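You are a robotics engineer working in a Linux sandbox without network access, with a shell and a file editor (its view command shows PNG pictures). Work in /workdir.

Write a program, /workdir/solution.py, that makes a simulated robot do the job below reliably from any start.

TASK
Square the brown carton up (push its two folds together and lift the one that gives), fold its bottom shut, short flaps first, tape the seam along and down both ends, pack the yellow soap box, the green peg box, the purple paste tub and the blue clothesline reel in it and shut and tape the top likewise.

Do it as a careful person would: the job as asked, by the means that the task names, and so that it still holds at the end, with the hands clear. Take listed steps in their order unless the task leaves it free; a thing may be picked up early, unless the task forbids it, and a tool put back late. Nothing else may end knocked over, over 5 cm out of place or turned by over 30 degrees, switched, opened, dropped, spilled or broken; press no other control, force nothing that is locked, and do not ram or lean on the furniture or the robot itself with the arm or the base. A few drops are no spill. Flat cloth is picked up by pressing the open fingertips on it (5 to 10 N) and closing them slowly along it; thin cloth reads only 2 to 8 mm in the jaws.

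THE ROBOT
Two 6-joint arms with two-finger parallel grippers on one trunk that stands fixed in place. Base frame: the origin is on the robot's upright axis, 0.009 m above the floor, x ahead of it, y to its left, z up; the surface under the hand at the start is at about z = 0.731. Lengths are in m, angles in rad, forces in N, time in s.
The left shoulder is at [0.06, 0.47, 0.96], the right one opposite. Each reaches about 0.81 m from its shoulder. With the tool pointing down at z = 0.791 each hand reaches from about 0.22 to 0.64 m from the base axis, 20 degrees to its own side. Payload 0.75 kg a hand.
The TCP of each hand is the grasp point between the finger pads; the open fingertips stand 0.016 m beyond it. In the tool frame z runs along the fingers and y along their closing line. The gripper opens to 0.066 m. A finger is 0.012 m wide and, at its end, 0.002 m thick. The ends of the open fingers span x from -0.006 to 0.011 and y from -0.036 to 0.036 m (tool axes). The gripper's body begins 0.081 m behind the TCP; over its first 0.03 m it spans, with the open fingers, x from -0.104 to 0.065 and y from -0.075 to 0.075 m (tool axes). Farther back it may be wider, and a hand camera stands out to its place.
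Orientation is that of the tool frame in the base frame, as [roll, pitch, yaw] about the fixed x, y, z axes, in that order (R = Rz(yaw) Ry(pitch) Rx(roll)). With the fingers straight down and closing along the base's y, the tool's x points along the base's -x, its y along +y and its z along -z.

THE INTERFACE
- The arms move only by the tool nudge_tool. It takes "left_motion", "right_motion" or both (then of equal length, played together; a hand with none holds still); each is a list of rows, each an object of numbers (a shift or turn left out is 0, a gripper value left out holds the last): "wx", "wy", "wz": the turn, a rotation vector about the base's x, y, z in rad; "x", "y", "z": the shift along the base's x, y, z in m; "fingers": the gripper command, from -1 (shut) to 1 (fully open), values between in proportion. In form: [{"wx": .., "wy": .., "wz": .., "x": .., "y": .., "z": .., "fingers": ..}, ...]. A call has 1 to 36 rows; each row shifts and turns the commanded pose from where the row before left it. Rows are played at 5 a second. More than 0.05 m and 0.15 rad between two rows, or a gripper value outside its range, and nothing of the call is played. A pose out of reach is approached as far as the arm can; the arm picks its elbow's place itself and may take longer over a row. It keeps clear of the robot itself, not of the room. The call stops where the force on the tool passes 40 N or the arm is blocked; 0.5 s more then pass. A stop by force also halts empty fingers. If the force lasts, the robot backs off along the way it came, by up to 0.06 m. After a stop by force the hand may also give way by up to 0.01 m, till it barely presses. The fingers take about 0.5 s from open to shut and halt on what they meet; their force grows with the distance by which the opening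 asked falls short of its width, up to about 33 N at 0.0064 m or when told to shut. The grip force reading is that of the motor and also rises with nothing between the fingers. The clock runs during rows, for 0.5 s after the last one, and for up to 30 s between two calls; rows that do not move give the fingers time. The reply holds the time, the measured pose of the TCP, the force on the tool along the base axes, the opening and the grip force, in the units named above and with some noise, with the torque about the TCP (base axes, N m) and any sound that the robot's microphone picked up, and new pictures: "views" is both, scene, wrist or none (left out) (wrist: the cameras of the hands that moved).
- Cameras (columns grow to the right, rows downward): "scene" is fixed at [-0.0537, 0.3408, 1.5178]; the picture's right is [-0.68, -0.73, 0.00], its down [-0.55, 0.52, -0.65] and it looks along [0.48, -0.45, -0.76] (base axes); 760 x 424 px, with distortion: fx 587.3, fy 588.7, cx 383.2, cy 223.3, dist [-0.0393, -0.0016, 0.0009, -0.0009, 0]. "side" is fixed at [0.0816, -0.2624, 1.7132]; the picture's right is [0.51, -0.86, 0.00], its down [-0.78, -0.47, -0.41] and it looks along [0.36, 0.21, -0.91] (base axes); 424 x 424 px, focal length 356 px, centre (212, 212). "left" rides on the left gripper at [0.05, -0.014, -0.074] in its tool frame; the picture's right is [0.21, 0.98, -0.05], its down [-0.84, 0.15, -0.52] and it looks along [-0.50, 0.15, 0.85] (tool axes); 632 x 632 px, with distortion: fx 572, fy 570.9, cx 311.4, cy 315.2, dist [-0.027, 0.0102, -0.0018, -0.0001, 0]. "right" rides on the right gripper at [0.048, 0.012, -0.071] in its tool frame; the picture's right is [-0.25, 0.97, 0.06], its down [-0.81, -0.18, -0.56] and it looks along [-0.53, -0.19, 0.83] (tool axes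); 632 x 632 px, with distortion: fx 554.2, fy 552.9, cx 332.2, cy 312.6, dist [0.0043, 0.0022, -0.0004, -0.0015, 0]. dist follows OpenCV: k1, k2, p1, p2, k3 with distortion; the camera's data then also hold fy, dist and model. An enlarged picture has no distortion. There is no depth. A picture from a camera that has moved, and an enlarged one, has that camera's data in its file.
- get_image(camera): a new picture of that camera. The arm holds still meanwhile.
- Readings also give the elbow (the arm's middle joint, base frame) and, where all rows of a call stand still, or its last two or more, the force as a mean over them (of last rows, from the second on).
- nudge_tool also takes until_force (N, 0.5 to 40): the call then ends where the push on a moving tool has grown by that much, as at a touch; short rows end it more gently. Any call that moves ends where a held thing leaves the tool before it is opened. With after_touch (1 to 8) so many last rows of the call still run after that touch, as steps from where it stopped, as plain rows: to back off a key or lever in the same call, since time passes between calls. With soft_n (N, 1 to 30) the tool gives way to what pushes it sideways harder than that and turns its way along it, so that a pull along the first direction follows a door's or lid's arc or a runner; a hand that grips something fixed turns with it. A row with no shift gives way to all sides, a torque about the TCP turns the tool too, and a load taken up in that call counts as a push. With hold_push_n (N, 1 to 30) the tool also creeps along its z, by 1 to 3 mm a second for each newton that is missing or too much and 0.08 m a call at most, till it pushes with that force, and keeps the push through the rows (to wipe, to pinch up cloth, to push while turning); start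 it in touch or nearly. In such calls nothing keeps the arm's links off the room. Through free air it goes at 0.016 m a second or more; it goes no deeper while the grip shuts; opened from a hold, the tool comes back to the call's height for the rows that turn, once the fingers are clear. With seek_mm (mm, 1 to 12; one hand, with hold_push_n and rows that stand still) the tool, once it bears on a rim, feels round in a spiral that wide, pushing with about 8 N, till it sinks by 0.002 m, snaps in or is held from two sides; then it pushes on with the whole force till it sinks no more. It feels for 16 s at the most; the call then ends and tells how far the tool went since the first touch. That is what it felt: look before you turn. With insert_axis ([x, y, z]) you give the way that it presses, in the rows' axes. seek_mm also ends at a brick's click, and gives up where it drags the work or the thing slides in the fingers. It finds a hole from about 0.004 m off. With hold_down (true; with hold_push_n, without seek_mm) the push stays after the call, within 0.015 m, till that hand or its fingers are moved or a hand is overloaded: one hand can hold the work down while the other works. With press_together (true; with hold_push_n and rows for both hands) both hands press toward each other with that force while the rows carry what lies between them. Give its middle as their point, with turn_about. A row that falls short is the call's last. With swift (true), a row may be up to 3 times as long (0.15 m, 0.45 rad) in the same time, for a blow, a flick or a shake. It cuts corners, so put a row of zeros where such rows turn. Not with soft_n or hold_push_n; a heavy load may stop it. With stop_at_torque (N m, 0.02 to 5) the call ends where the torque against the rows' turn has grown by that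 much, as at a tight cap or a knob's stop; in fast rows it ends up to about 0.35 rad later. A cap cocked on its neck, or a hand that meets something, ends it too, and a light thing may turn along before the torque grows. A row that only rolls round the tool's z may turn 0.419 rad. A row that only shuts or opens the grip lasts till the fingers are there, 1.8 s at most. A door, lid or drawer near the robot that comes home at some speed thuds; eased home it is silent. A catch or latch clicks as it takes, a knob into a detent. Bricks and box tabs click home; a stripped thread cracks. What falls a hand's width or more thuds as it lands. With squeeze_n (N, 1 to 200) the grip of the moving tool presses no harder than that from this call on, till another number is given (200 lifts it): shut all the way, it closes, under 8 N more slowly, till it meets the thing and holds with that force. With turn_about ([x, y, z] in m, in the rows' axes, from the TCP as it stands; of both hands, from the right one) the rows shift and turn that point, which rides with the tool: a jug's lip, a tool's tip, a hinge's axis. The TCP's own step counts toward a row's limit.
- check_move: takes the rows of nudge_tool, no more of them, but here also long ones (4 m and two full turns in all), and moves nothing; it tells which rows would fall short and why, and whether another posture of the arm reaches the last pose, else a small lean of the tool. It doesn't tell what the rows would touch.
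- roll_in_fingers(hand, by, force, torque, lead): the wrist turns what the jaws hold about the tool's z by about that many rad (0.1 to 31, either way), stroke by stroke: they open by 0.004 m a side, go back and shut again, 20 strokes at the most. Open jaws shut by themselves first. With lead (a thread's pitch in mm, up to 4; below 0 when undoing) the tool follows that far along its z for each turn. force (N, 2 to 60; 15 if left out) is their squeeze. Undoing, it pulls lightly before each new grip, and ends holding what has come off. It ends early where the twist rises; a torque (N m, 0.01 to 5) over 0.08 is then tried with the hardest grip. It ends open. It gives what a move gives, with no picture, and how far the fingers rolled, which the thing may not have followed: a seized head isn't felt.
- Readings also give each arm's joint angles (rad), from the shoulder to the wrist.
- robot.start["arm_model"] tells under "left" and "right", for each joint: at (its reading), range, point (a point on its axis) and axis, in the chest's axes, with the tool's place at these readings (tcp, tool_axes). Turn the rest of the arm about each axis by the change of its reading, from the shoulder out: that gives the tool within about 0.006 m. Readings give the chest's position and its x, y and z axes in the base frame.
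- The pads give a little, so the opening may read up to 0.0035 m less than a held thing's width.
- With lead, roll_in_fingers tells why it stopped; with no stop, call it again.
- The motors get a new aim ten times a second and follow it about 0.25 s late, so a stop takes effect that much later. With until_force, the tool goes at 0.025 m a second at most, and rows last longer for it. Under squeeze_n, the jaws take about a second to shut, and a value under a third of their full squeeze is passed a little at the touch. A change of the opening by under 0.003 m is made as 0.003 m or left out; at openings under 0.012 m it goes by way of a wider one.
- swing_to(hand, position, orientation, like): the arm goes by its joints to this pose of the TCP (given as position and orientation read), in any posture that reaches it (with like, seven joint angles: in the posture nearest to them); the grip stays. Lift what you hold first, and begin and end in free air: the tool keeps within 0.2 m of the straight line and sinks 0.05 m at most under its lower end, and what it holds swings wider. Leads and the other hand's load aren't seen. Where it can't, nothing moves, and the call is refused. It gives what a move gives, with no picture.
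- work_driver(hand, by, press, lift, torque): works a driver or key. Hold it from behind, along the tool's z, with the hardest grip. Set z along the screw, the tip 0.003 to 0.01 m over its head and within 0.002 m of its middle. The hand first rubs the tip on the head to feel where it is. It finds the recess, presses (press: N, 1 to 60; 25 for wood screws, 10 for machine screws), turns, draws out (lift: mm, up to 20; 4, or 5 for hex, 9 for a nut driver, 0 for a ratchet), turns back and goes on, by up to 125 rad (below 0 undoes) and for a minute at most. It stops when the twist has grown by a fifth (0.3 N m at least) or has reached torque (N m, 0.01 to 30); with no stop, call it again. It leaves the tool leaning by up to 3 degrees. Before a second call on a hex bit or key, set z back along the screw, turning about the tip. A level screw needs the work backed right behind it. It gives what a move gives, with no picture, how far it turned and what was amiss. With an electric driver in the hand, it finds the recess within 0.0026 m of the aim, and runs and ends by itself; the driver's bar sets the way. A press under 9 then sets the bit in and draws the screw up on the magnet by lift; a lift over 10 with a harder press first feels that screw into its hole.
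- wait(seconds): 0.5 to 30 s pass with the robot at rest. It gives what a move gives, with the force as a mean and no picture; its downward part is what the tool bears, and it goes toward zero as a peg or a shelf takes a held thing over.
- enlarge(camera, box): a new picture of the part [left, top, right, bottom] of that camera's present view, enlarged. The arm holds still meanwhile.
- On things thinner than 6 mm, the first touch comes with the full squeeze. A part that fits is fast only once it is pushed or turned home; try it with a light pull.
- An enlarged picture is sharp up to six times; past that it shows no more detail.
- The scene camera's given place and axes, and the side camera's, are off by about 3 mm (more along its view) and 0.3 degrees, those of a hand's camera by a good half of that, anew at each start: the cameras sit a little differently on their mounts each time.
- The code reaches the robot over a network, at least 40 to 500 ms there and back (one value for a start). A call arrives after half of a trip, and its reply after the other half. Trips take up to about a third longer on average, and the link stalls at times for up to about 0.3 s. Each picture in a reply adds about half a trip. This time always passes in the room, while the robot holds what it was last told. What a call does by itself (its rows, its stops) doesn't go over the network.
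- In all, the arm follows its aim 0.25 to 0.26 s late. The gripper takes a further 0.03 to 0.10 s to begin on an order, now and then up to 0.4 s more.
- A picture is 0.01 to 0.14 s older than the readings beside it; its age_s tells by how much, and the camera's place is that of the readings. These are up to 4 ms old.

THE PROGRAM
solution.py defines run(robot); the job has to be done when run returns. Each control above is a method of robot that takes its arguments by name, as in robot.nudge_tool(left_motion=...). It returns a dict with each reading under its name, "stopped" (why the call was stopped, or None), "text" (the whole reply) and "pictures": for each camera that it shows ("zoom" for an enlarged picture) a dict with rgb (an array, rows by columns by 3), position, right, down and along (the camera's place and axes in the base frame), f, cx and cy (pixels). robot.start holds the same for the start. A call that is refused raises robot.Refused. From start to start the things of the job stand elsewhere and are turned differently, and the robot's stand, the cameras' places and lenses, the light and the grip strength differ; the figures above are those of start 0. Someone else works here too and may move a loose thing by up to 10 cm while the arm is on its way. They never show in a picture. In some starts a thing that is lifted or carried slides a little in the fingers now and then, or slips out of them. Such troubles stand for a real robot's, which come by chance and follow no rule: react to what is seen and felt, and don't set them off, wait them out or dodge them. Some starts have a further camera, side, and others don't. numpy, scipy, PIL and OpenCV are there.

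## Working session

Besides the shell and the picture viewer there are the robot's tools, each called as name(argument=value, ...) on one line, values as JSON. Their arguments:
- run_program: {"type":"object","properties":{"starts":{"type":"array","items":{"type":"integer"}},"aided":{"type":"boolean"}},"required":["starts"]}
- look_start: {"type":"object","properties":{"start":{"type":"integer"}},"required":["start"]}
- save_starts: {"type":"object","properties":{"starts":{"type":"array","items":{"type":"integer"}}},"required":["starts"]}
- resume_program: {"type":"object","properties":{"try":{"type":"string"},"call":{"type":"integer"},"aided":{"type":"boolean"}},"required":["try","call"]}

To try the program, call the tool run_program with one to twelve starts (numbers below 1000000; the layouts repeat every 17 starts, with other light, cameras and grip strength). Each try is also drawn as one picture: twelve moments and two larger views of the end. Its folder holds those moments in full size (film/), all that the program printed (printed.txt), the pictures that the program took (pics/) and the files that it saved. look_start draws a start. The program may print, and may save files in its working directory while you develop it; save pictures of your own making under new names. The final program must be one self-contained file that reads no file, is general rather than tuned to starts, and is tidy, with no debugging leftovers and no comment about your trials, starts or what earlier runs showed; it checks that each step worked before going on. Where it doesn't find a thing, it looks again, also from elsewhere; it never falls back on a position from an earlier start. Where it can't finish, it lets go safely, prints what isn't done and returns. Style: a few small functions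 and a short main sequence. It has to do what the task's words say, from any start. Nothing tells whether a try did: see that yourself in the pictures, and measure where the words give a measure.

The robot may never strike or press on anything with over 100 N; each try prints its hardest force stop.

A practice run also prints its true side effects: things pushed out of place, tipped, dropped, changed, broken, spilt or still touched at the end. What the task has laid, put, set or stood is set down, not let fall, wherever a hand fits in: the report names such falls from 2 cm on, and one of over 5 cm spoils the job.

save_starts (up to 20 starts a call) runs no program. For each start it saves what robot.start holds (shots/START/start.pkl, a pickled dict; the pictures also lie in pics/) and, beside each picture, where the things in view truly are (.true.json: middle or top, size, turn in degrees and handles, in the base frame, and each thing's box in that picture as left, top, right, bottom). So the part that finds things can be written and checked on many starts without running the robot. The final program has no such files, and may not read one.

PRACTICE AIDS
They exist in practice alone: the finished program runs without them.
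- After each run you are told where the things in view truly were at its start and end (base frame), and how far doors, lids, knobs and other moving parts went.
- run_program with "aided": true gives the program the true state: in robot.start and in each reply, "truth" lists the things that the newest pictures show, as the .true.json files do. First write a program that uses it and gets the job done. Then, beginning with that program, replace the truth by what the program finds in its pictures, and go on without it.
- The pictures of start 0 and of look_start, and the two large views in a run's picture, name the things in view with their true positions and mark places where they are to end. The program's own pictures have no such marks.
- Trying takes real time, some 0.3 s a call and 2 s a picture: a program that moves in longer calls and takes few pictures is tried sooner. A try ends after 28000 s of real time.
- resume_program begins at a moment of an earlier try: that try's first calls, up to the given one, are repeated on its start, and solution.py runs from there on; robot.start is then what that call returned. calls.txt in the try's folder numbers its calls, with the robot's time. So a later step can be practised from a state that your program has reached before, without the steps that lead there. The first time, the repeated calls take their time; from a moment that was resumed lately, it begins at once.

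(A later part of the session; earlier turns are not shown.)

```bash
cd /workdir && cat dev/vision.py
```

```text
from core import *

# ---------------------------------------------------------------- seeing

COLOURS = dict(grey=(0, 0), table=(-.25, -.15), brown=(.22, -.36), orange=(.5, -.8), red=(1., .05),
               yellow=(.17, -1.), green=(-.65, -.38), blue=(-.4, .5), purple=(.33, .55))
SHELF_EDGE = vec(.178, 0, .835)
CHROMAS = np.float32(list(COLOURS.values()))


def twist(values):
    """A small change of pose: a shift and a rotation vector."""
    return pose(values[:3], Rotation.from_rotvec(values[3:6]).as_matrix())


def colour_distances(chroma):
    return np.stack([np.hypot(chroma[..., 0] - red, chroma[..., 1] - blue) for red, blue in CHROMAS])


def sample(image, uv):
    """The image's values at the pixel positions uv; 0 outside it."""
    return ndimage.map_coordinates(image, [uv[..., 1], uv[..., 0]], order=1)


def covers(balls, eye, rays):
    """Which rays from the eye pass through one of the balls, or close by."""
    centres, radii = balls[0][0] - eye, balls[1]
    far = np.linalg.norm(centres, axis=1)
    sines = (radii + np.minimum(.08 * far, .03)) / far
    return (unit(rays) @ unit(centres[sines < .9]).T > np.sqrt(1 - sines[sines < .9] ** 2)).any(-1)


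class View:
    """A picture, freed of distortion and colour cast, as the logarithms of red and of blue over green."""

    def __init__(self, camera, picture):
        self.camera = camera
        self.T = pose(picture['position'], np.transpose([picture[axis] for axis in ('right', 'down', 'along')]))
        self.focal, self.centre = vec(picture['f'], picture.get('fy', picture['f'])), vec(picture['cx'], picture['cy']) - .5
        lens = np.vstack([np.c_[np.diag(self.focal), self.centre], Z])
        self.rgb = cv2.undistort(np.asarray(picture['rgb']), lens, vec(*picture.get('dist', [0] * 5)))
        light = np.log(cv2.GaussianBlur(self.rgb.astype(np.float32), (0, 0), 1) + 4)
        self.chroma = light[..., ::2] - light[..., 1:2]
        for _ in range(4):
            some = self.chroma[::6, ::6]
            nearest = colour_distances(some).argmin(0)
            casts = [np.median(some[nearest == i], 0) - CHROMAS[i] for i in range(3) if np.mean(nearest == i) > .02]
            self.chroma -= np.mean(casts or [0], 0).astype(np.float32)
        self.hidden = np.zeros(light.shape[:2], bool)

    def project(self, points, T=None):
        T = self.T if T is None else T
        local = (points - T[:3, 3]) @ T[:3, :3]
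        return local[..., :2] / np.maximum(local[..., 2:], .005) * self.focal + self.centre

    def hide(self, arms):
        """Marks where the arms' balls and the robot's shelf lie in the picture."""
        rows, columns = np.mgrid[4:self.hidden.shape[0]:8, 4:self.hidden.shape[1]:8]
        rays = np.dstack([(np.dstack([columns, rows]) - self.centre) / self.focal, np.ones(rows.shape)]) @ self.T[:3, :3].T
        x, _, z = self.T[:3, 3] - SHELF_EDGE - .008
        covered = [rays @ (-z, 0, x) > 0] + [covers(balls, self.T[:3, 3], rays) for balls in arms]
        self.hidden = cv2.resize(np.uint8(np.any(covered[int(x > 0):], 0)), self.hidden.shape[::-1]) > 0

    def hulls(self, solids):
        """The area that the convex solids cover, and the corners that bound each, counted through all solids."""
        mask, hulls, first = np.zeros(self.hidden.shape, np.uint8), [], 0
        for solid in solids:
            if ((solid - self.T[:3, 3]) @ self.T[:3, 2]).min() > .02:
                uv = self.project(solid).astype(np.float32)
                hull = cv2.convexHull(uv, returnPoints=False)[:, 0]
                cv2.fillConvexPoly(mask, np.int32(uv[hull] * 8), 1, shift=3)
                hulls.append(first + hull)
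            first += len(solid)
        return mask, hulls

    def evidence(self, colours, rivals=()):
        """For each pixel: 1 if it has one of the colours, -1 if not, 0 on the robot and on rivals of like colour."""
        distances = colour_distances(self.chroma)
        wanted = np.isin(list(COLOURS), colours.split())
        evidence = np.clip((distances[~wanted].min(0) - distances[wanted].min(0)) / .1, -1, 1)
        evidence[self.hidden & (distances.argmin(0) == 0)] = 0
        evidence[(cv2.dilate(self.hulls(rivals)[0], np.ones((7, 7))) > 0) & (evidence > 0)] = 0
        return evidence


class Outline:
    """Points along the outline of convex solids in a view, with their outward normals."""

    def __init__(self, view, solids, spacing=7):
        mask, hulls = view.hulls(solids)
        corners = view.project(np.concatenate(solids))
        ends = np.concatenate([np.c_[hull, np.roll(hull, -1)] for hull in hulls] + [np.zeros((0, 2), int)])
        along = corners[ends[:, 1]] - corners[ends[:, 0]]
        lengths = np.r_[0, np.cumsum(np.linalg.norm(along, axis=1))]
        at = np.interp(np.arange(1, lengths[-1], spacing), lengths, np.arange(len(lengths)))
        self.ends, self.share = ends[at.astype(int)], at[:, None] % 1
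        normals = unit(along[at.astype(int)] @ [[0, -1], [1, 0]])
        uv = view.project(self.points(solids))
        keep = sample(1. - mask, uv + 3 * normals) * sample(1. - mask, uv + 7 * normals) > .9
        self.ends, self.share, self.uv, self.normals = self.ends[keep], self.share[keep], uv[keep], normals[keep]
        self.scale = view.focal[0] / ((self.points(solids) - view.T[:3, 3]) @ view.T[:3, 2])

    def points(self, solids):
        corners = np.concatenate(solids)
        return corners[self.ends[:, 0]] * (1 - self.share) + corners[self.ends[:, 1]] * self.share

    def match(self, evidence, reach):
        """Finds, up to `reach` metres across the outline, where the evidence drops."""
        pixels = np.clip(reach * self.scale[:, None], 3, 90)
        steps = np.arange(-int(pixels.max(initial=0)) - 5, int(pixels.max(initial=0)) + 6)
        across = sample(evidence, self.uv[:, None] + steps[:, None] * self.normals[:, None])
        smooth = ndimage.uniform_filter1d(across, 3)
        drop = np.minimum(smooth[:, 2:-8], -smooth[:, 8:-2]) - .2 * np.abs(across[:, 5:-5])
        drop = np.where(np.abs(steps[5:-5]) <= pixels, drop - .3 * np.abs(steps[5:-5]) / pixels, -1)
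        best = np.arange(len(drop)), drop.argmax(1) + 5
        self.found = drop.max(1) > .25
        self.shift = steps[best[1]] + 2.5 * ndimage.uniform_filter1d(across, 5)[best]
        middle = len(steps) // 2
        self.wrong = ~self.found & ((smooth[:, middle - 4] < -.5) | (smooth[:, middle + 4] > .5))

    def misses(self, uv):
        return (((uv - self.uv) * self.normals).sum(1) - self.shift)[self.found]


class Thing:
    """A thing's pose, the numbers of its form, and its shape: for each set of colours, convex solids."""

    def __init__(self, name, shape, T, form=(), rivals=()):
        self.name, self.shape, self.T, self.form, self.rivals = name, shape, T, vec(*form), rivals

    def layers(self, change=None):
        T, form = (self.T, self.form) if change is None else self.changed(change)
        return {colours: [place(T, solid) for solid in solids] for colours, solids in self.shape(*form).items()}

    def changed(self, change):
        return pose(self.T[:3, 3]) @ twist(change) @ pose(R=self.T[:3, :3]), self.form + change[6:6 + len(self.form)]

    def solids(self):
        return sum(self.layers().values(), [])

    def clues(self, views):
        rivals = [solid for rival in self.rivals for solid in rival.solids()]
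        return [(view, colours, view.evidence(colours, rivals)) for view in views for colours in self.layers()]

    def search(self, views, radius, turns, margin=.012):
        """Shifts and turns the thing on the table to where its outline best parts its colours from the others."""
        steps = np.arange(-radius, radius + 1e-6, margin)
        shifts = np.array([(x, y, 0) for x in steps for y in steps])
        clues, options = self.clues(views), []
        for turn in np.radians(turns):
            layers, score = self.layers(np.r_[0, 0, 0, 0, 0, turn, 0 * self.form]), -.1 * np.linalg.norm(shifts, axis=1)
            for view, colours, evidence in clues:
                line = Outline(view, layers[colours], 4)
                few = slice(None, None, len(line.uv) // 50 + 1)
                points = shifts[:, None] + line.points(layers[colours])[few]
                out = margin * line.normals[few] @ view.T[:3, :2].T
                inner, outer = (sample(evidence, view.project(points + s * out)) for s in (-1, 1))
                score = score + (2 * inner - outer).sum(1) / max(len(out), 25)
            options.append((score.max(), *shifts[score.argmax()], 0, 0, turn))
        self.T = self.changed(np.r_[max(options)[1:], 0 * self.form])[0]

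    def fit(self, views, spread, reach=.02, cameras=None):
        """Fits the outline to the views; gives the share of it that is confirmed.

        `spread` tells how uncertain the shift, the turn and each number of the form are. Any further entries belong to
        the function `cameras`, which puts the views where such numbers say.
        """
        own = 6 + len(self.form)
        spread = np.r_[spread, np.zeros(max(0, own - len(spread)))]
        scales, clues = np.diag(spread)[spread > 0], self.clues(views)
        x = np.zeros(len(scales))

        def arrange(x):
            if cameras:
                cameras((x @ scales)[own:])
            return self.layers(x @ scales)

        def residuals(x):
            layers = arrange(x)
            return np.concatenate([line.misses(view.project(line.points(layers[colours])))
                                   for line, (view, colours, _) in zip(lines, clues)])

        for span in np.r_[np.geomspace(reach, .004, 6), .003, .003]:
            layers = arrange(x)
            lines = [Outline(view, layers[colours]) for view, colours, _ in clues]
            for line, clue in zip(lines, clues):
                line.match(clue[2], span)
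            misses, step = residuals(x), 0 * x
            slopes = np.transpose([(residuals(x + d) - misses) / 1e-4 for d in 1e-4 * np.eye(len(x))])
            tolerance = np.concatenate([np.maximum(span * line.scale[line.found] / 4, 1) for line in lines])
            for easing in (3, 2, 1, 1, 1):
                weighted = slopes.T / 16 / (1 + ((misses + slopes @ step) / (easing * tolerance)) ** 2) ** 2
                step = -np.linalg.solve(weighted @ slopes + np.eye(len(x)), weighted @ misses + x)
            x = x + step
        arrange(x)
        self.T, self.form = self.changed(x @ scales)
        found, wrong = (sum(getattr(line, kind).sum() for line in lines) for kind in ('found', 'wrong'))
        return found / (found + wrong + 5)


# ---------------------------------------------------------------- the things' shapes

def cuboid(low, high):
    return np.array(list(itertools.product(*zip(low, high))), float)


def cylinder(x, y, radius, low, high):
    angles = np.arange(20) * np.pi / 10
    return np.array([(x + radius * np.cos(a), y + radius * np.sin(a), z) for a in angles for z in (low, high)])


def carton_shape(shear, *flaps):
    """The origin is amid the upper opening, y runs along the seam. The flaps' angles go far, left, near, right."""
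    solids = []
    for i, angle in enumerate(flaps[:4]):
        short = i % 2
        middle = rot(Z, 90 * i + shear * (1 - short)) @ vec((.085, .12)[short], 0, -.0505)
        wall = pose(middle, rot(Z, 90 * i + shear * short)) @ pose(.002 * X)
        half, high = ((.12, .0505), (.085, .0465))[short]
        solids.append(place(wall, cuboid((-.002, -half - .001, -high), (.002, half + .001, high))))
        flap = cuboid((-.002, .003 - half, 0), (.002, half - .003, .086))
        solids.append(place(wall @ pose(high * Z, rot(Y, -angle)), flap))
        solids.append(place(wall @ pose(-high * Z, rot(Y, 180 + flaps[4])), flap))
    return {'brown orange': solids}


def gun_shape():
    """The origin is amid the handle, x runs toward the roller, and z is up as the gun lies."""
    handle = np.vstack([cuboid((-.06, -y, -z), (.06, y, z)) for y, z in ((.012, .009), (.007, .0145))])
    roll, roller = cylinder(.125, .025, .055, -.025, .023), cylinder(.2345, -.0335, .0125, -.025, .023)
    return {'red': [handle, cylinder(.125, .025, .034, .022, .023)], 'red orange yellow': [handle, roll, roller]}


def board_shape():
    return {'brown orange yellow green blue purple': [cuboid((-.146, -.083, 0), (.146, .083, .013))]}


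def leaflet_shape():
    return {'grey brown orange': [np.array([(x, y, z) for x, z in ((0, 0), (.145, .265), (.193, 0)) for y in (-.21, .21)])]}


def box_shape(colour):
    return lambda length, width, height: {colour: [cuboid((-length / 2, -width / 2, 0), (length / 2, width / 2, height))]}


def round_shape(colour):
    return lambda length, width, height: {colour: [cylinder(0, 0, width / 2, 0, height)]}


GOODS = {'soap box': (box_shape('yellow'), (.09, .05, .034)), 'peg box': (box_shape('green'), (.1, .052, .038)),
         'clothesline reel': (round_shape('blue'), (.054, .054, .037)), 'paste tub': (round_shape('purple'), (.05, .05, .038))}
ON_TABLE = (.02, .02, 0, 0, 0, .1)


class Bench(Motion):
    """The robot with its cameras and with what it knows of the things on the table."""

    def __init__(self, robot):
        super().__init__(robot)
        self.first = {camera: View(camera, picture) for camera, picture in robot.start['pictures'].items()}
        self.fixed = [camera for camera in self.first if camera not in HANDS]
        self.mounts = {hand: np.linalg.inv(self.reading(hand)) @ self.first[hand].T for hand in HANDS}
        self.errors = {camera: np.zeros(6) for camera in self.first}
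        self.things = {}
        for view in self.first.values():
            self.register(view)

    def register(self, view):
        view.given = self.joints(view.camera) - self.arms[view.camera].offset if view.camera in HANDS else view.T
        self.locate(view)
        view.hide([arm.balls(self.joints(hand), self.width(hand)) for hand, arm in self.arms.items()])
        return view

    def locate(self, view):
        """Puts a view's camera where it truly was, as far as the robot's errors are known."""
        error = twist(self.errors[view.camera])
        if view.camera in HANDS:
            arm = self.arms[view.camera]
            view.T = arm.tool(view.given + arm.offset) @ self.mounts[view.camera] @ error
        else:
            view.T = pose(view.given[:3, 3]) @ error @ pose(R=view.given[:3, :3])

    def view(self, camera, thing=None):
        """A new picture; that of a fixed camera is enlarged round the thing."""
        if thing and camera in self.fixed:
            uv = self.first[camera].project(np.concatenate(thing.solids()))
            box = np.clip([uv.min(0) - 20, uv.max(0) + 20], 0, self.first[camera].hidden.shape[::-1]).astype(int)
            if np.ptp(box, axis=0).min() > 30:
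                picture = self.call('enlarge', camera=camera, box=box.ravel().tolist())['pictures']['zoom']
                return self.register(View(camera, picture))
        return self.register(View(camera, self.call('get_image', camera=camera)['pictures'][camera]))

    def room(self, *but):
        """The obstacles: the table, the robot's shelf and all things but the named ones."""
        blocks = [block(np.eye(4), (0, -1.2, .5), (1.5, 1.2, self.table)), block(pose(SHELF_EDGE), (-.5, -.62, -.3), (0, .62, 0))]
        for name, thing in self.things.items():
            if name == 'leaflet':
                blocks.append(block(thing.T @ pose(R=rot(Y, 28.7)), (0, -.21, 0), (.03, .21, .3)))
            elif name not in but:
                solids = list(thing.shape(*thing.form).values())[-1]
                blocks += [block(thing.T, s.min(0), s.max(0)) for s in (solids if name == 'gun' else [np.vstack(solids)])]
        return blocks

    def go(self, hand, candidates, but=(), opening=None, enough=.003, other=None):
        """Takes a hand to the start of the best stroke, which may touch the things named in `but`; gives the stroke."""
        _, stroke, path = self.choose(hand, candidates, self.room(*but), opening, other, enough)
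        if path is None:
            raise Failed(f'the {hand} hand cannot reach its work')
        if opening not in (None, self.arms[hand].opening):
            self.grip({hand: opening})
        self.travel(hand, path[0], self.room())
        return stroke

    def watch(self, hand, thing, turn=0, roll=0, down=50, distance=.4):
        """Takes a hand to where its camera sees the thing and where it hides little of it from the fixed cameras."""
        arm, corners, candidates = self.arms[hand], np.concatenate(thing.solids()), []
        x, y, _ = corners.mean(0) - arm.shoulder
        for more_turn, more_down, nearer in itertools.product((0, -20, 20, -40, 40), (0, -15, 15, -30), (0, .08, -.08)):
            R = aim(np.degrees(np.arctan2(y, x)) + turn + more_turn, down + more_down, roll + 90)
            T = pose(corners.mean(0), R) @ pose((nearer - distance) * Z, rot(X, -2)) @ np.linalg.inv(self.mounts[hand])
            q = arm.postures(T)[0]
            if not np.isnan(q).any():
                eyes = [self.first[camera].T[:3, 3] for camera in self.fixed]
                hidden = np.mean([covers(arm.balls(q), eye, corners - eye) for eye in eyes])
                candidates.append((abs(more_turn) / 40 + abs(more_down) / 40 + abs(nearer) * 5 + 4 * hidden, [T]))
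        self.go(hand, candidates, (), .066, .04, self.other(hand))

    def calibrate(self, views):
        """Finds the joints' offsets and the cameras' true places from views of the flat carton."""
        def cameras(values):
            values = values.reshape(-1, 6)
            self.errors = dict(zip(self.errors, values[2:]))
            for arm, offset in zip(self.arms.values(), values):
                arm.q, arm.offset = arm.q + offset - arm.offset, offset
            for view in [*views, *self.first.values()]:
                self.locate(view)

        spread = [(.01, .01, .006, 0, 0, .03) + (0,) * 6] + 2 * [(.01, .01, .01, .025, .025, .025)]
        spread += [np.repeat((.0017, .003) if camera in HANDS else (.004, .005), 3) for camera in self.errors]
        return self.things['carton'].fit(views, np.concatenate(spread), .06, cameras)

    def discover(self, thing, views, radius, turns, margin=.012):
        thing.search(views, radius, turns, margin)
        self.things[thing.name] = thing
        return thing.fit(views, ON_TABLE)
```

```bash
cd /workdir && cat dev/steps.py
```

```text
from dbg import *
I=np.interp; O=np.zeros(3); P=itertools.product
def outline(K,up=.088): return [block(K,(-.089,-.124,-.19),(.089,.124,up))]
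def short_flap(K,s,a):
    """frame of the short flap at end s: z along the flap, y outward"""
    return K@pose(R=rot(Z,90-90*s))@pose((0,.12,-.004),rot(X,a))
def long_flap(K,s,a): return K@pose(R=rot(Z,-90*s))@pose((0,.085,0),rot(X,a))
def crease(m,K,s):
    def stroke(lean,tilt):
        R=rot(Y,-lean)@rot(X,s*tilt)@aim(90,90,90)
        return [K@tip_at((.024,s*(.122+y),z-.004),R) for y,z in [(0,.1),(-.008,.05),(-.013,.03),(-.019,.012),(-.019,-.002),(-.02,-.014),(-.02,-.023),(-.019,-.03),(-.016,-.033),(-.013,-.036),(-.013,-.038),(-.013,-.038),(-.022,-.025),(-.022,.1)]]
    st=m.goto('right',[(abs(t-5)/5,stroke(25,t)) for t in (5,15,-5)],outline(K),.066)
    m.move(dict(right=st[1:2])); m.follow(dict(right=st[2:6]))
    m.grip(dict(right=.044)); m.follow(dict(right=st[6:9])); m.grip(dict(right=.026)); m.follow(dict(right=st[9:-2])); m.box(tag='deep')
    for i in (0,1): m.call('wait',seconds=30)
    m.grip(dict(right=.066)); m.move(dict(right=st[-2:-1]),push=dict(right=O)); m.move(dict(right=st[-1:]))
ROLLER=vec(.2345,-.0335,-.001)
GUN_BALLS=np.array([[x,0,0,.018] for x in (-.05,-.02,.01)]+[[.125+.03*np.cos(a),.025+.03*np.sin(a),0,.034] for a in np.arange(6)*np.pi/3]+[[.19,-.015,0,.03],[.228,-.025,0,.03]])
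def gun_frame(m,cam='side'):
    if cam: m.pic(cam)
    t=m.T['red tape gun']; return pose(t['handles'][0],rot(Z,t['yaw']))
def gun_block(G): return [block(G,(-.06,-.015,-.03),(.07,.015,.015)),block(G,(.07,-.047,-.03),(.25,.082,.03))]
def carry_gun(m,held):
    a=m.arms['right']; m.mem['held']=held; Hi=np.linalg.inv(held)
    a.mass,a.mass_at,a.push_at=.4,place(Hi,(.12,.015,0)),place(Hi,ROLLER); a.load=np.c_[place(Hi,GUN_BALLS[:,:3]),GUN_BALLS[:,3]]
def gun_at(m,K,y,z,e,swing=0,x=0,lean=0):
    R=rot(Z,swing)@rot(Y,-lean)@rot(X,e)@np.array([-Y,Z,-X]).T
    return K@pose((x,y,z),R)@pose(-ROLLER)@m.mem['held']
def set_up(m,x,y,yaw):
    zt=m.mem['C'][2,3]; G=pose((-.0505,0,.087))@pose((-.068,0,0),aim(25,0,-90))
    Bt=lambda yaw,th,up: pose((x,y,zt+.1355+up),rot(Z,yaw)@rot(Y,th))
    m.move(dict(right=[Bt(yaw*d,87,.022)@G for d in (.5,1)]),.1); B2=Bt(yaw,86,.004); m.move(dict(right=[B2@G]),.05)
    for i in range(3):
        B,a=m.box(quiet=True); B2=B2@pose((90.5-a)*.003*Y); m.move(dict(right=[B2@G]),.03)
    B2=pose(B2[:3,3]-.004*Z,Bt(yaw,90,0)[:3,:3]); m.move(dict(right=[B2@G]),.03)
    m.grip(dict(right=.05)); m.move(dict(right=[pose(.045*Z)@B2@pose((-.1185,0,.087),rot(Y,-25)@aim(25,0,-90))]),.1)
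def roller(m,K):
    H=true_gun(m); G=np.linalg.inv(K)@m.measured('right')@np.linalg.inv(H)
    print('      roller',(place(G,ROLLER)*1e3).round(),'e',round(np.degrees(np.arctan2(-G[2,0],-G[1,0]))),'alpha',round(np.degrees(np.arctan2(H[0,2],-H[2,2]))),'twist',round(np.degrees(H[0,1]),1),'w',m.width('right'),'F',(K[:3,:3].T@m.force('right')).round())
def swept(m,h,poses):
    a=m.arms[h]; path=a.trace(fine({h:[a.tool()]+poses})[0][h],a.q)[::3]; c,r=a.balls(path)
    return c.reshape(1,-1,3),np.tile(r,len(c))-.01
def true_gun(m):
    t=m.T['red tape gun']; T=m.measured('right'); Gi=m.mem['held']@np.linalg.inv(T)
    if m.dry: return m.mem['held']
    h,c=place(Gi,t['handles'][0]),place(Gi,t['centre']); d=c-h-vec(.0936,.0165,0)
    D=pose(h,Rotation.from_rotvec((0,-d[2]/.0936,d[1]/.0936)).as_matrix())
    return np.linalg.inv(D)@m.mem['held']
GOODS=('yellow soap box','green peg box','purple paste tub','blue clothesline reel')
def fold_short(m,K):
    st={}
    for h in HANDS:
        s=m.arms[h].side
        def stroke(turn,roll,steep):
            out=[]
            for a,off in [(0,.035),(0,.003)]+[(a,.003) for a in (0,8,16,24,32,40,50,60,70,80,90,96)]+[(75,.003),(50,.005),(40,.03)]:
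                R=K[:3,:3]@aim(-90*s+turn,min(steep,28+.7*a),roll)
                out.append(tip_at(place(short_flap(K,s,a),(.038*s,off,.064))+R[:,1]*np.sign(R[2,1])*.02,R))
            return out
        st[h]=m.goto(h,[(abs(t)/20+(50-p)/10,stroke(t,r,p)) for t,r,p in P((0,-15,15),(90,-90),(35,))],outline(K),.04)
    m.move({h:st[h][1:2] for h in HANDS},.05); m.follow({h:st[h][2:8] for h in HANDS}); m.box(tag=40); m.follow({h:st[h][8:10] for h in HANDS}); m.box(tag=60); m.follow({h:st[h][10:-3] for h in HANDS}); m.box(tag=98)
    m.call('wait',seconds=20); h='right'
    m.move({h:st[h][-3:-1]},.05,push=dict(right=O)); m.move({h:st[h][-1:]},.05)
    m.move({h:[pose(K[:3,:3]@vec(0,-.03,.04))@m.tool(h)]})
def fold_long(m,K,h):
    s=m.arms[h].side
    def pinch(down,roll):
        T=pose(R=rot(Z,90))@tip_at((0,.097,.072-down*.0002),aim(-90,down,roll)); out=pose(-.05*Z); end=50 if s>0 else 68
        return [long_flap(K,s,0)@T@out]+[long_flap(K,s,a)@T for a in (0,10,20,30,40,50,60,70,78,80,end)]+[long_flap(K,s,end)@T@out]
    st=m.goto(h,[(abs(d-10)/10,pinch(d,r)) for d,r in P((-10,0,10,20),(0,180))],outline(K),.04)
    m.follow({h:st[1:2]*2},3); m.grip({h:0}); m.box(tag='pinch')
    m.press({h:m.arms[h].push-2*Z})
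    m.follow({h:st[2:6]},4); m.box(tag=40); m.follow({h:st[6:-2]},4); m.box(tag=80)
    return st[-2:]
def close_up(m,K):
    fold_short(m,K); crease(m,m.rim('rest'),-1)
    near=fold_long(m,m.rim('rest'),'right')
    m.move(dict(left=[pose(.02*Z)@m.tool('left'),pose(K[:3,:3]@vec(0,.13,.03))@m.tool('left')]),push=dict(left=O))
    far=fold_long(m,m.rim('rest'),'left')
    for i in (0,1): m.call('wait',seconds=30)
    m.move(dict(left=far[:1],right=near[:1]),.06,push=dict(left=O)); m.grip(dict(left=.03)); m.move(dict(left=far[1:]))
    K=m.rim('rest')
    def hold(turn,down):
        R=K[:3,:3]@aim(-90+turn,down,0)
        return [tip_at(place(K,(0,.07,z)),R) for z in (.1,.07,.06,.045,.03,.015,.006)]
    H=m.goto('left',[(abs(t)/10+abs(d-40)/10,hold(t,d)) for t,d in P((0,-15,15,-30),(25,33,40,50))],outline(K,.07),.066)
    m.follow(dict(left=H[1:5]),8); m.box(tag='half')
    m.press(dict(right=O)); m.grip(dict(right=.016)); m.move(dict(right=near[1:]),.06)
    m.follow(dict(left=H[5:]),10); m.press(dict(left=-10*Z)); m.box(tag='held')
def take_gun(m,K):
    G=m.mem['gun']=gun_frame(m); R=rot(Y,-34)@aim(0,90)
    st=m.goto('right',[G@pose(p,R) for p in [(.046,0,.09),(.046,0,.0),(.046,0,-.005),(.046,0,.15)]],outline(K,.01)+gun_block(G),.042)
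    m.follow(dict(right=st[1:2]*2),3); m.grip(dict(right=.033)); m.move(dict(right=st[2:3]),.025); m.grip(dict(right=0))
    carry_gun(m,pose((.036,0,-.010),rot(Y,-35.5)@aim(0,90)))
    m.move(dict(right=st[3:]),.08,push=dict(right=O))
def first_wall(e,w): return [(-.16,.035,e,w),(-.16,-.028,e,w)]+[(-.124,z,e,w) for z in (-.028+(80-e)*.001,-.013,0)]+[(-.14,.024,e,w)]
def top_face(e): return [(y,z,I(y,(-.11,.0,.07,.124),(e,86,86,66)),0) for y,z in [(-.106,.028)]+[(y,.0145) for y in (-.106,-.07,-.035,0,.035,.07,.1,.124)]]
def last_wall(w,l):
    return [(y,z,e,w,.002*(w+2),l*(e<50)) for y,z,e in [(.134,.02,52),(.143,.002,37),(.125,.002,37),(.125,-.022,37),(.125,-.046,37),(.139,-.052,56),(.165,-.045,56),(.15,.06,75)]]
def tape(m,K):
    g=lambda pts: [gun_at(m,K,*p) for p in pts]
    def see(tag):
        if m.dry: return
        m.pic('side'); print(m.n,tag,end=''); roller(m,K)
    def lay(f,T): m.follow(dict(right=T),3,.04,K[:3,:3]@f); see('')
    def away():
        m.press(dict(left=O)); m.move(dict(left=[pose(.04*Z)@m.tool('left'),pose(K[:3,:3]@vec(.12,.15,.1))@m.tool('left')]))
    def onward(cands):
        c,st,path=m.choose('right',cands,m.room(),from_here=True,enough=.01); print('onward',[i for i,x in enumerate(cands) if x[1] is st],round(c,2))
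        return st
    def hold(y,turn,down,roll):
        R=K[:3,:3]@aim(-90+turn,down,roll); return [tip_at(place(K,(.066,y,z)),R) for z in (.03,.004)]
    st=m.goto('right',[((83-e)/3-w/6,g(first_wall(e,w))+g(top_face(74))) for e,w in P((83,80,76,72),(0,-4,-8,-12))],outline(K,.01))
    m.move(dict(right=st[1:2])); lay(8.5*Y,st[2:3]*2); lay(8.5*Y,st[3:5]); m.move(dict(right=st[5:6]),.05,push=dict(right=O))
    st=onward([((80-e)/6,g(top_face(e))) for e in (80,74,68)])
    m.follow(dict(right=st[:1]*2),3); see('air'); lay(-4.5*Z,st[1:2]*2); sink=pose(-m.lag('right')[2]*Z); print('sink',sink[2,3]); st=[sink@T for T in st]
    lay(-4.5*Z,st[2:4]); away(); lay(-4.5*Z,st[4:7])
    K=m.rim('top'); end=onward([(abs(w+2)/3+l/8,g(last_wall(w,l))) for w,l in P((-2,0,2,4,7),(0,5,10))])
    H=m.goto('left',[(abs(d-40)/20,hold(y,t,d,r)) for y,t,d,r in P((.09,.06,.03),(0,-15,-30),(20,30,45),(45,90,135))],outline(K,.005),.01,.025,swept(m,'right',st[7:]+end[:-1]))
    m.follow(dict(left=H[1:]),3); m.press(dict(left=m.arms['left'].push-14*Z))
    lay(-4.5*Z,st[7:]); m.move(dict(right=end[:1]),.05,push=dict(right=O)); m.follow(dict(right=end[1:2]),2,.05); see('round')
    lay(-4.5*Y,end[2:3]*2); lay(-4.5*Y,end[3:5]); m.move(dict(right=end[5:6]),.05,push=dict(right=O)); m.move(dict(right=end[6:7]),.05); m.box(tag='last'); away()
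    m.move(dict(right=end[7:]),.08)
def put_gun(m,K,G):
    H=m.mem['held']
    st=m.goto('right',[pose(z*Z)@G@H for z in (.08,.012,.005,-.002)],outline(K,.005))
    m.move(dict(right=st[1:2]),.06); m.follow(dict(right=st[2:]),2,.03)
    a=m.arms['right']; m.press(dict(right=-4*Z)); a.mass,a.push,a.push_at,a.load=0.,O,.016*Z,np.zeros((0,4))
    m.grip(dict(right=.042)); m.move(dict(right=[pose(G[:3,:3]@vec(-.01,0,.1))@m.tool('right')]))
def flip(m,K,x,y,yaw):
    zt=m.mem['C'][2,3]; A=K@pose(-.064*Z); E=pose((x,y,zt+.066),rot(Z,yaw)); mids=blend(A,E,np.linspace(0,1,7)); mids[:,2,3]=zt+.19
    def stroke(h,sense):
        s=m.arms[h].side; G=lambda out,tilt,roll: tip_at((0,s*(.122+out),0),aim(-90*s,tilt,roll)); r=180*sense
        return [pose(.08*Z)@A@G(.03,14,r),A@G(.03,14,r),A@G(0,14,r)]+[T@G(0,0 if sense else 7,r-sense*30*i) for i,T in enumerate(mids)]+[pose(.02*Z)@E@G(0,14,0),E@G(0,14,0),E@G(.025,14,0),pose(.1*Z)@E@G(.03,14,0)]
    st={h:m.goto(h,[(0,stroke(h,r)) for r in senses],outline(K,.005),w,.015) for h,senses,w in (('left',[0],0),('right',[1,-1],.05))}
    m.move({h:st[h][1:2] for h in HANDS})
    m.follow({h:[blend(st[h][1],st[h][2],[.8])[0],st[h][2]] for h in HANDS},2); m.box(tag='at')
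    sq=lambda T,f:{h:-m.arms[h].side*f*T[:3,1] for h in HANDS}
    m.press(sq(K,10))
    m.move({h:st[h][3:4] for h in HANDS},.06); m.box(tag='up')
    m.move({h:st[h][4:7] for h in HANDS},.08); m.box(tag='90')
    m.move({h:st[h][7:10] for h in HANDS},.08,push=sq(E,10)); m.box(tag='180')
    m.move({h:st[h][10:11] for h in HANDS},.08); m.box(tag='low')
    m.move({h:st[h][11:12] for h in HANDS},.03,push={h:f-2*Z for h,f in sq(E,10).items()}); m.box(tag='down')
    m.press(dict(left=O,right=O)); m.move({h:st[h][12:] for h in HANDS},.08); m.box(tag='free')
def walls(K): return [block(K@pose(R=rot(Z,a)),(h-.002,-w,-.1),(h+.002,w,.087)) for a,h,w in ((0,.085,.12),(180,.085,.12),(90,.12,.085),(270,.12,.085))]
def good(m,name):
    t=m.T[name]; return pose((*t['centre'][:2],t['foot_top_z'][0]),rot(Z,t['yaw'])),vec(*t['size'])
def grip_on(az,tilt,pitch):
    R=rot(Z,az)@rot(X,tilt)@rot(Y,pitch)@aim(0,90); return tip_at(.008*R[:,2]*(1,1,0)+max(.015,.004+.033*abs(R[2,1]))*Z,R)
def above(T,h=.07): return [pose(h*Z)@T,T]
def rate(m,h,st,blocks,w,enough=.003): return m.choose(h,[(0,st)],blocks,w,None,enough)[0]
def others(m,name,K):
    t=m.T.pop(name); B=m.room(); m.T[name]=t; return B+walls(K)
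def pick(m,h,name,G,K):
    T,size=good(m,name); w=min(.066,size[1]+.016); a=m.arms[h]
    c,st,path=m.choose(h,[(0,above(T@G))],others(m,name,K),w,None,.003); m.grip({h:w}); m.travel(h,path[0],m.room()+outline(K))
    m.follow({h:[pose(.03*Z)@st[1],st[1]]},2); m.grip({h:0},squeeze_n=10)
    a.load=np.c_[place(np.linalg.inv(G),[((size[0]-size[1])/2*s,0,.024) for s in (1,-1)]),[.028]*2]; a.mass=.1
    m.move({h:st[:1]},.08,push={h:O}); print('picked',name,h,m.width(h),size[1])
def put(m,h,name,T,G,K,height=.07):
    a=m.arms[h]; w=m.width(h) or .05; a.opening=w; B=others(m,name,K)
    c,st,path=m.choose(h,[(0,above(T@G,height))],B,w,None,0); m.travel(h,path[0],B+outline(K))
    m.follow({h:[pose(z*Z)@st[1] for z in np.linspace(height,0,int(height/.05)+2)]+st[1:]},2,.08)
    if not m.dry: m.pic('side'); t=m.T[name]; print('  put',t['centre'],t['tilt'],t['foot_top_z'],'want',T[:3,3].round(3),m.force(h))
    a.load,a.mass=np.zeros((0,4)),0; m.press({h:O}); m.grip({h:min(.066,w+.012)},squeeze_n=200); m.move({h:[st[1]@pose(-.025*Z),st[0]@pose(-.01*Z)]},.08)
def pack(m,name,x,y,K):
    T,size=good(m,name); w=size[1]+.012; B=others(m,name,K); round_=size[0]<.07; zt=m.mem['C'][2,3]
    slot=K@pose((x,y,-.085),rot(Y,-x*555)@rot(Z,90))
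    inside=sorted((abs(p)/30+rate(m,'right',above(slot@grip_on(az,0,p),.21),walls(K),w,.008),az,p) for az,p in P((0,180),(0,-15,15,-22,22)))[:3]
    print(name,'inside',np.round(inside,1).tolist()); best=(np.inf,)
    for (c,az,p),sx,sy,yaw in P(inside,(.32,.38),(0,.04,.08),range(0,360,30)):
        S=pose((sx,sy,zt),rot(Z,yaw))
        if c<best[0]: c+=rate(m,'right',above(S@grip_on(az,0,p)),B,w)
        for turn,tilt,pitch in sorted(P(range(0,360,30) if round_ else (0,180),(0,12,-12,22,-22),(0,15,-15,30,-30,45,-45)),key=lambda g:abs(g[1])/6+abs(g[2])/30):
            d=c+abs(tilt)/6+abs(pitch)/30; G=grip_on(turn,tilt,pitch)
            if d>=best[0]: break
            for F in (T,S):
                if d<best[0]: d+=rate(m,'left',above(F@G),B,w)
            if d<best[0]: best=d,S,G,grip_on(az,0,p),(sx,sy,yaw,az,p,turn,tilt,pitch)
    d,S,G,H,info=best; print('  relay',round(d,2),info)
    pick(m,'left',name,G,K); put(m,'left',name,S,G,K); m.goto('left',pose((.35,.35,1.0),aim(-20,70,90)),outline(K))
    if m.dry: m.T[name]=dict(m.T[name],centre=S[:3,3]+.018*Z,foot_top_z=[zt,0],yaw=info[2])
    else: m.pic('side')
    T=good(m,name)[0]; turn=np.degrees(rotvec(T[:3,:3].T@S[:3,:3])[2]); turn=turn if round_ else 180*round(turn/180)
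    pick(m,'right',name,pose(R=rot(Z,turn))@H,K); put(m,'right',name,slot,H,K,.21)
    m.goto('right',pose((.35,-.45,1.05),aim(20,70,90)),outline(K))
    if not m.dry:
        K=m.rim('packed'); Ki=np.linalg.inv(K)
        for k in GOODS:
            t=m.T[k]; p=place(Ki,t['centre'])
            if abs(p[1])<.13: print('     ',k,(p*1e3).round(),t['yaw'],t['tilt'])
    return K
```

```bash
cd /workdir && sed -n 1,128p dev/core.py
```

```text
import itertools

import cv2
import numpy as np
from scipy import ndimage, optimize
from scipy.spatial.transform import Rotation

# ---------------------------------------------------------------- geometry

X, Y, Z = np.eye(3)
HANDS = ('left', 'right')


class Failed(Exception):
    """A step could not be done or did not work."""


def vec(*values):
    return np.array(values, float)


def unit(v):
    return np.asarray(v, float) / np.linalg.norm(v, axis=-1, keepdims=True)


def shorten(v, length):
    return v * length / max(length, np.linalg.norm(v))


def rot(axis, degrees):
    return Rotation.from_rotvec(unit(axis) * np.radians(degrees)).as_matrix()


def rotvec(R):
    return Rotation.from_matrix(R).as_rotvec()


def pose(p=(0, 0, 0), R=np.eye(3)):
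    """4 x 4 transforms from positions and rotations."""
    T = np.zeros(np.broadcast_shapes(np.shape(p)[:-1], np.shape(R)[:-2]) + (4, 4))
    T[..., :3, :3], T[..., :3, 3], T[..., 3, 3] = R, p, 1
    return T


def place(T, points):
    return np.asarray(points, float) @ T[:3, :3].T + T[:3, 3]


def aim(azimuth, down, roll=0):
    """Tool axes with the fingers toward `azimuth` and `down` degrees below level; at roll 0 its x is underneath."""
    return rot(Z, azimuth) @ rot(Y, 90 + down) @ rot(Z, roll)


def tip_at(p, R):
    """The tool pose that has the fingertips at p."""
    return pose(np.asarray(p, float) - .016 * R[:, 2], R)


def blend(A, B, s):
    """Poses at the fractions s of the straight way from A to B."""
    s = np.asarray(s, float)[:, None]
    turn = Rotation.from_rotvec(s * rotvec(B[:3, :3] @ A[:3, :3].T)).as_matrix()
    return pose(A[:3, 3] + s * (B[:3, 3] - A[:3, 3]), turn @ A[:3, :3])


def block(T, low, high):
    """An obstacle: the box between two corners, given in the frame T."""
    return T @ pose((vec(*low) + high) / 2), (vec(*high) - low) / 2


def block_distance(points, blocks):
    """Signed distance from each point to the nearest block."""
    best = np.full(points.shape[:-1], 1.)
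    for T, half in blocks:
        d = np.abs((points - T[:3, 3]) @ T[:3, :3]) - half
        best = np.minimum(best, np.linalg.norm(np.maximum(d, 0), axis=-1) + np.minimum(d.max(-1), 0))
    return best


# ---------------------------------------------------------------- arms

UPPER, FORE, HAND, CRANK = .3058, .3, .1998, .1966
LIMITS = np.array([[-3., -1.78, .12, -3., -1.79, -3.], [3., 1.19, 3.05, 3., 2.15, 3.]])
FRICTION = vec(.005, .0085, .0085, .0016, .0025, .004)
SOFTNESS = vec(.0125, .006, .006, .0125, .0125, .035)
PALM = np.array([[x, y, -.098, .021] for x in (-.012, .012) for y in (-.056, -.02, .02, .056)]
                + [[x, y, -.09, .012] for x in (-.018, .018) for y in (-.068, .068)]
                + [[-.092, 0, -.112, .033], [-.05, 0, -.125, .025], [0, 0, -.135, .038], [0, 0, -.17, .036]])
FINGER = np.array([[0, .002, .011, .005], [0, .005, -.002, .009], [0, .007, -.02, .014],
                   [-.015, .009, -.043, .016], [.015, .009, -.043, .016], [0, .008, -.068, .02]])


def turn_about(axis, angles):
    return Rotation.from_rotvec(np.reshape(angles, (-1, 1)) * axis).as_matrix().reshape(np.shape(angles) + (3, 3))


class Arm:
    """Kinematics, droop and outline of one arm, and where it was last sent."""

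    def __init__(self, name):
        self.name = name
        self.side = 1 if name == 'left' else -1
        self.shoulder = vec(.06, .47 * self.side, .96)
        self.signs = vec(-self.side, 1, 1, -self.side, 1, -self.side)
        self.q = self.sent = self.sure = None
        self.offset, self.lead = np.zeros(6), np.zeros(6)
        self.opening, self.push, self.push_at = .066, np.zeros(3), .016 * Z
        self.load, self.mass, self.mass_at = np.zeros((0, 4)), 0., np.zeros(3)

    def links(self, q):
        """Tool pose, elbow and wrist at the joint angles q."""
        base = turn_about(Z, q[..., 0])
        elbow = self.shoulder + UPPER * (base @ turn_about(Y, q[..., 1] + CRANK))[..., 2]
        fore = base @ turn_about(Y, q[..., 1] + q[..., 2])
        wrist = elbow + FORE * fore[..., 2]
        R = fore @ turn_about(Z, q[..., 3]) @ turn_about(Y, q[..., 4]) @ turn_about(Z, q[..., 5])
        return pose(wrist + HAND * R[..., 2], R), elbow, wrist

    def tool(self, q=None):
        return self.links(self.q if q is None else q)[0]

    def postures(self, T):
        """Both wrist postures for each tool pose; NaN where it is out of reach."""
        d = T[..., :3, 3] - HAND * T[..., :3, 2] - self.shoulder
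        r = np.linalg.norm(d, axis=-1)
        near = np.clip(r, .1, UPPER + FORE - .004)
        waist, slope = np.arctan2(d[..., 1], d[..., 0]), np.arccos(d[..., 2] / r)
        upper = slope - np.arccos((UPPER ** 2 + near ** 2 - FORE ** 2) / (2 * UPPER * near)) - CRANK
```

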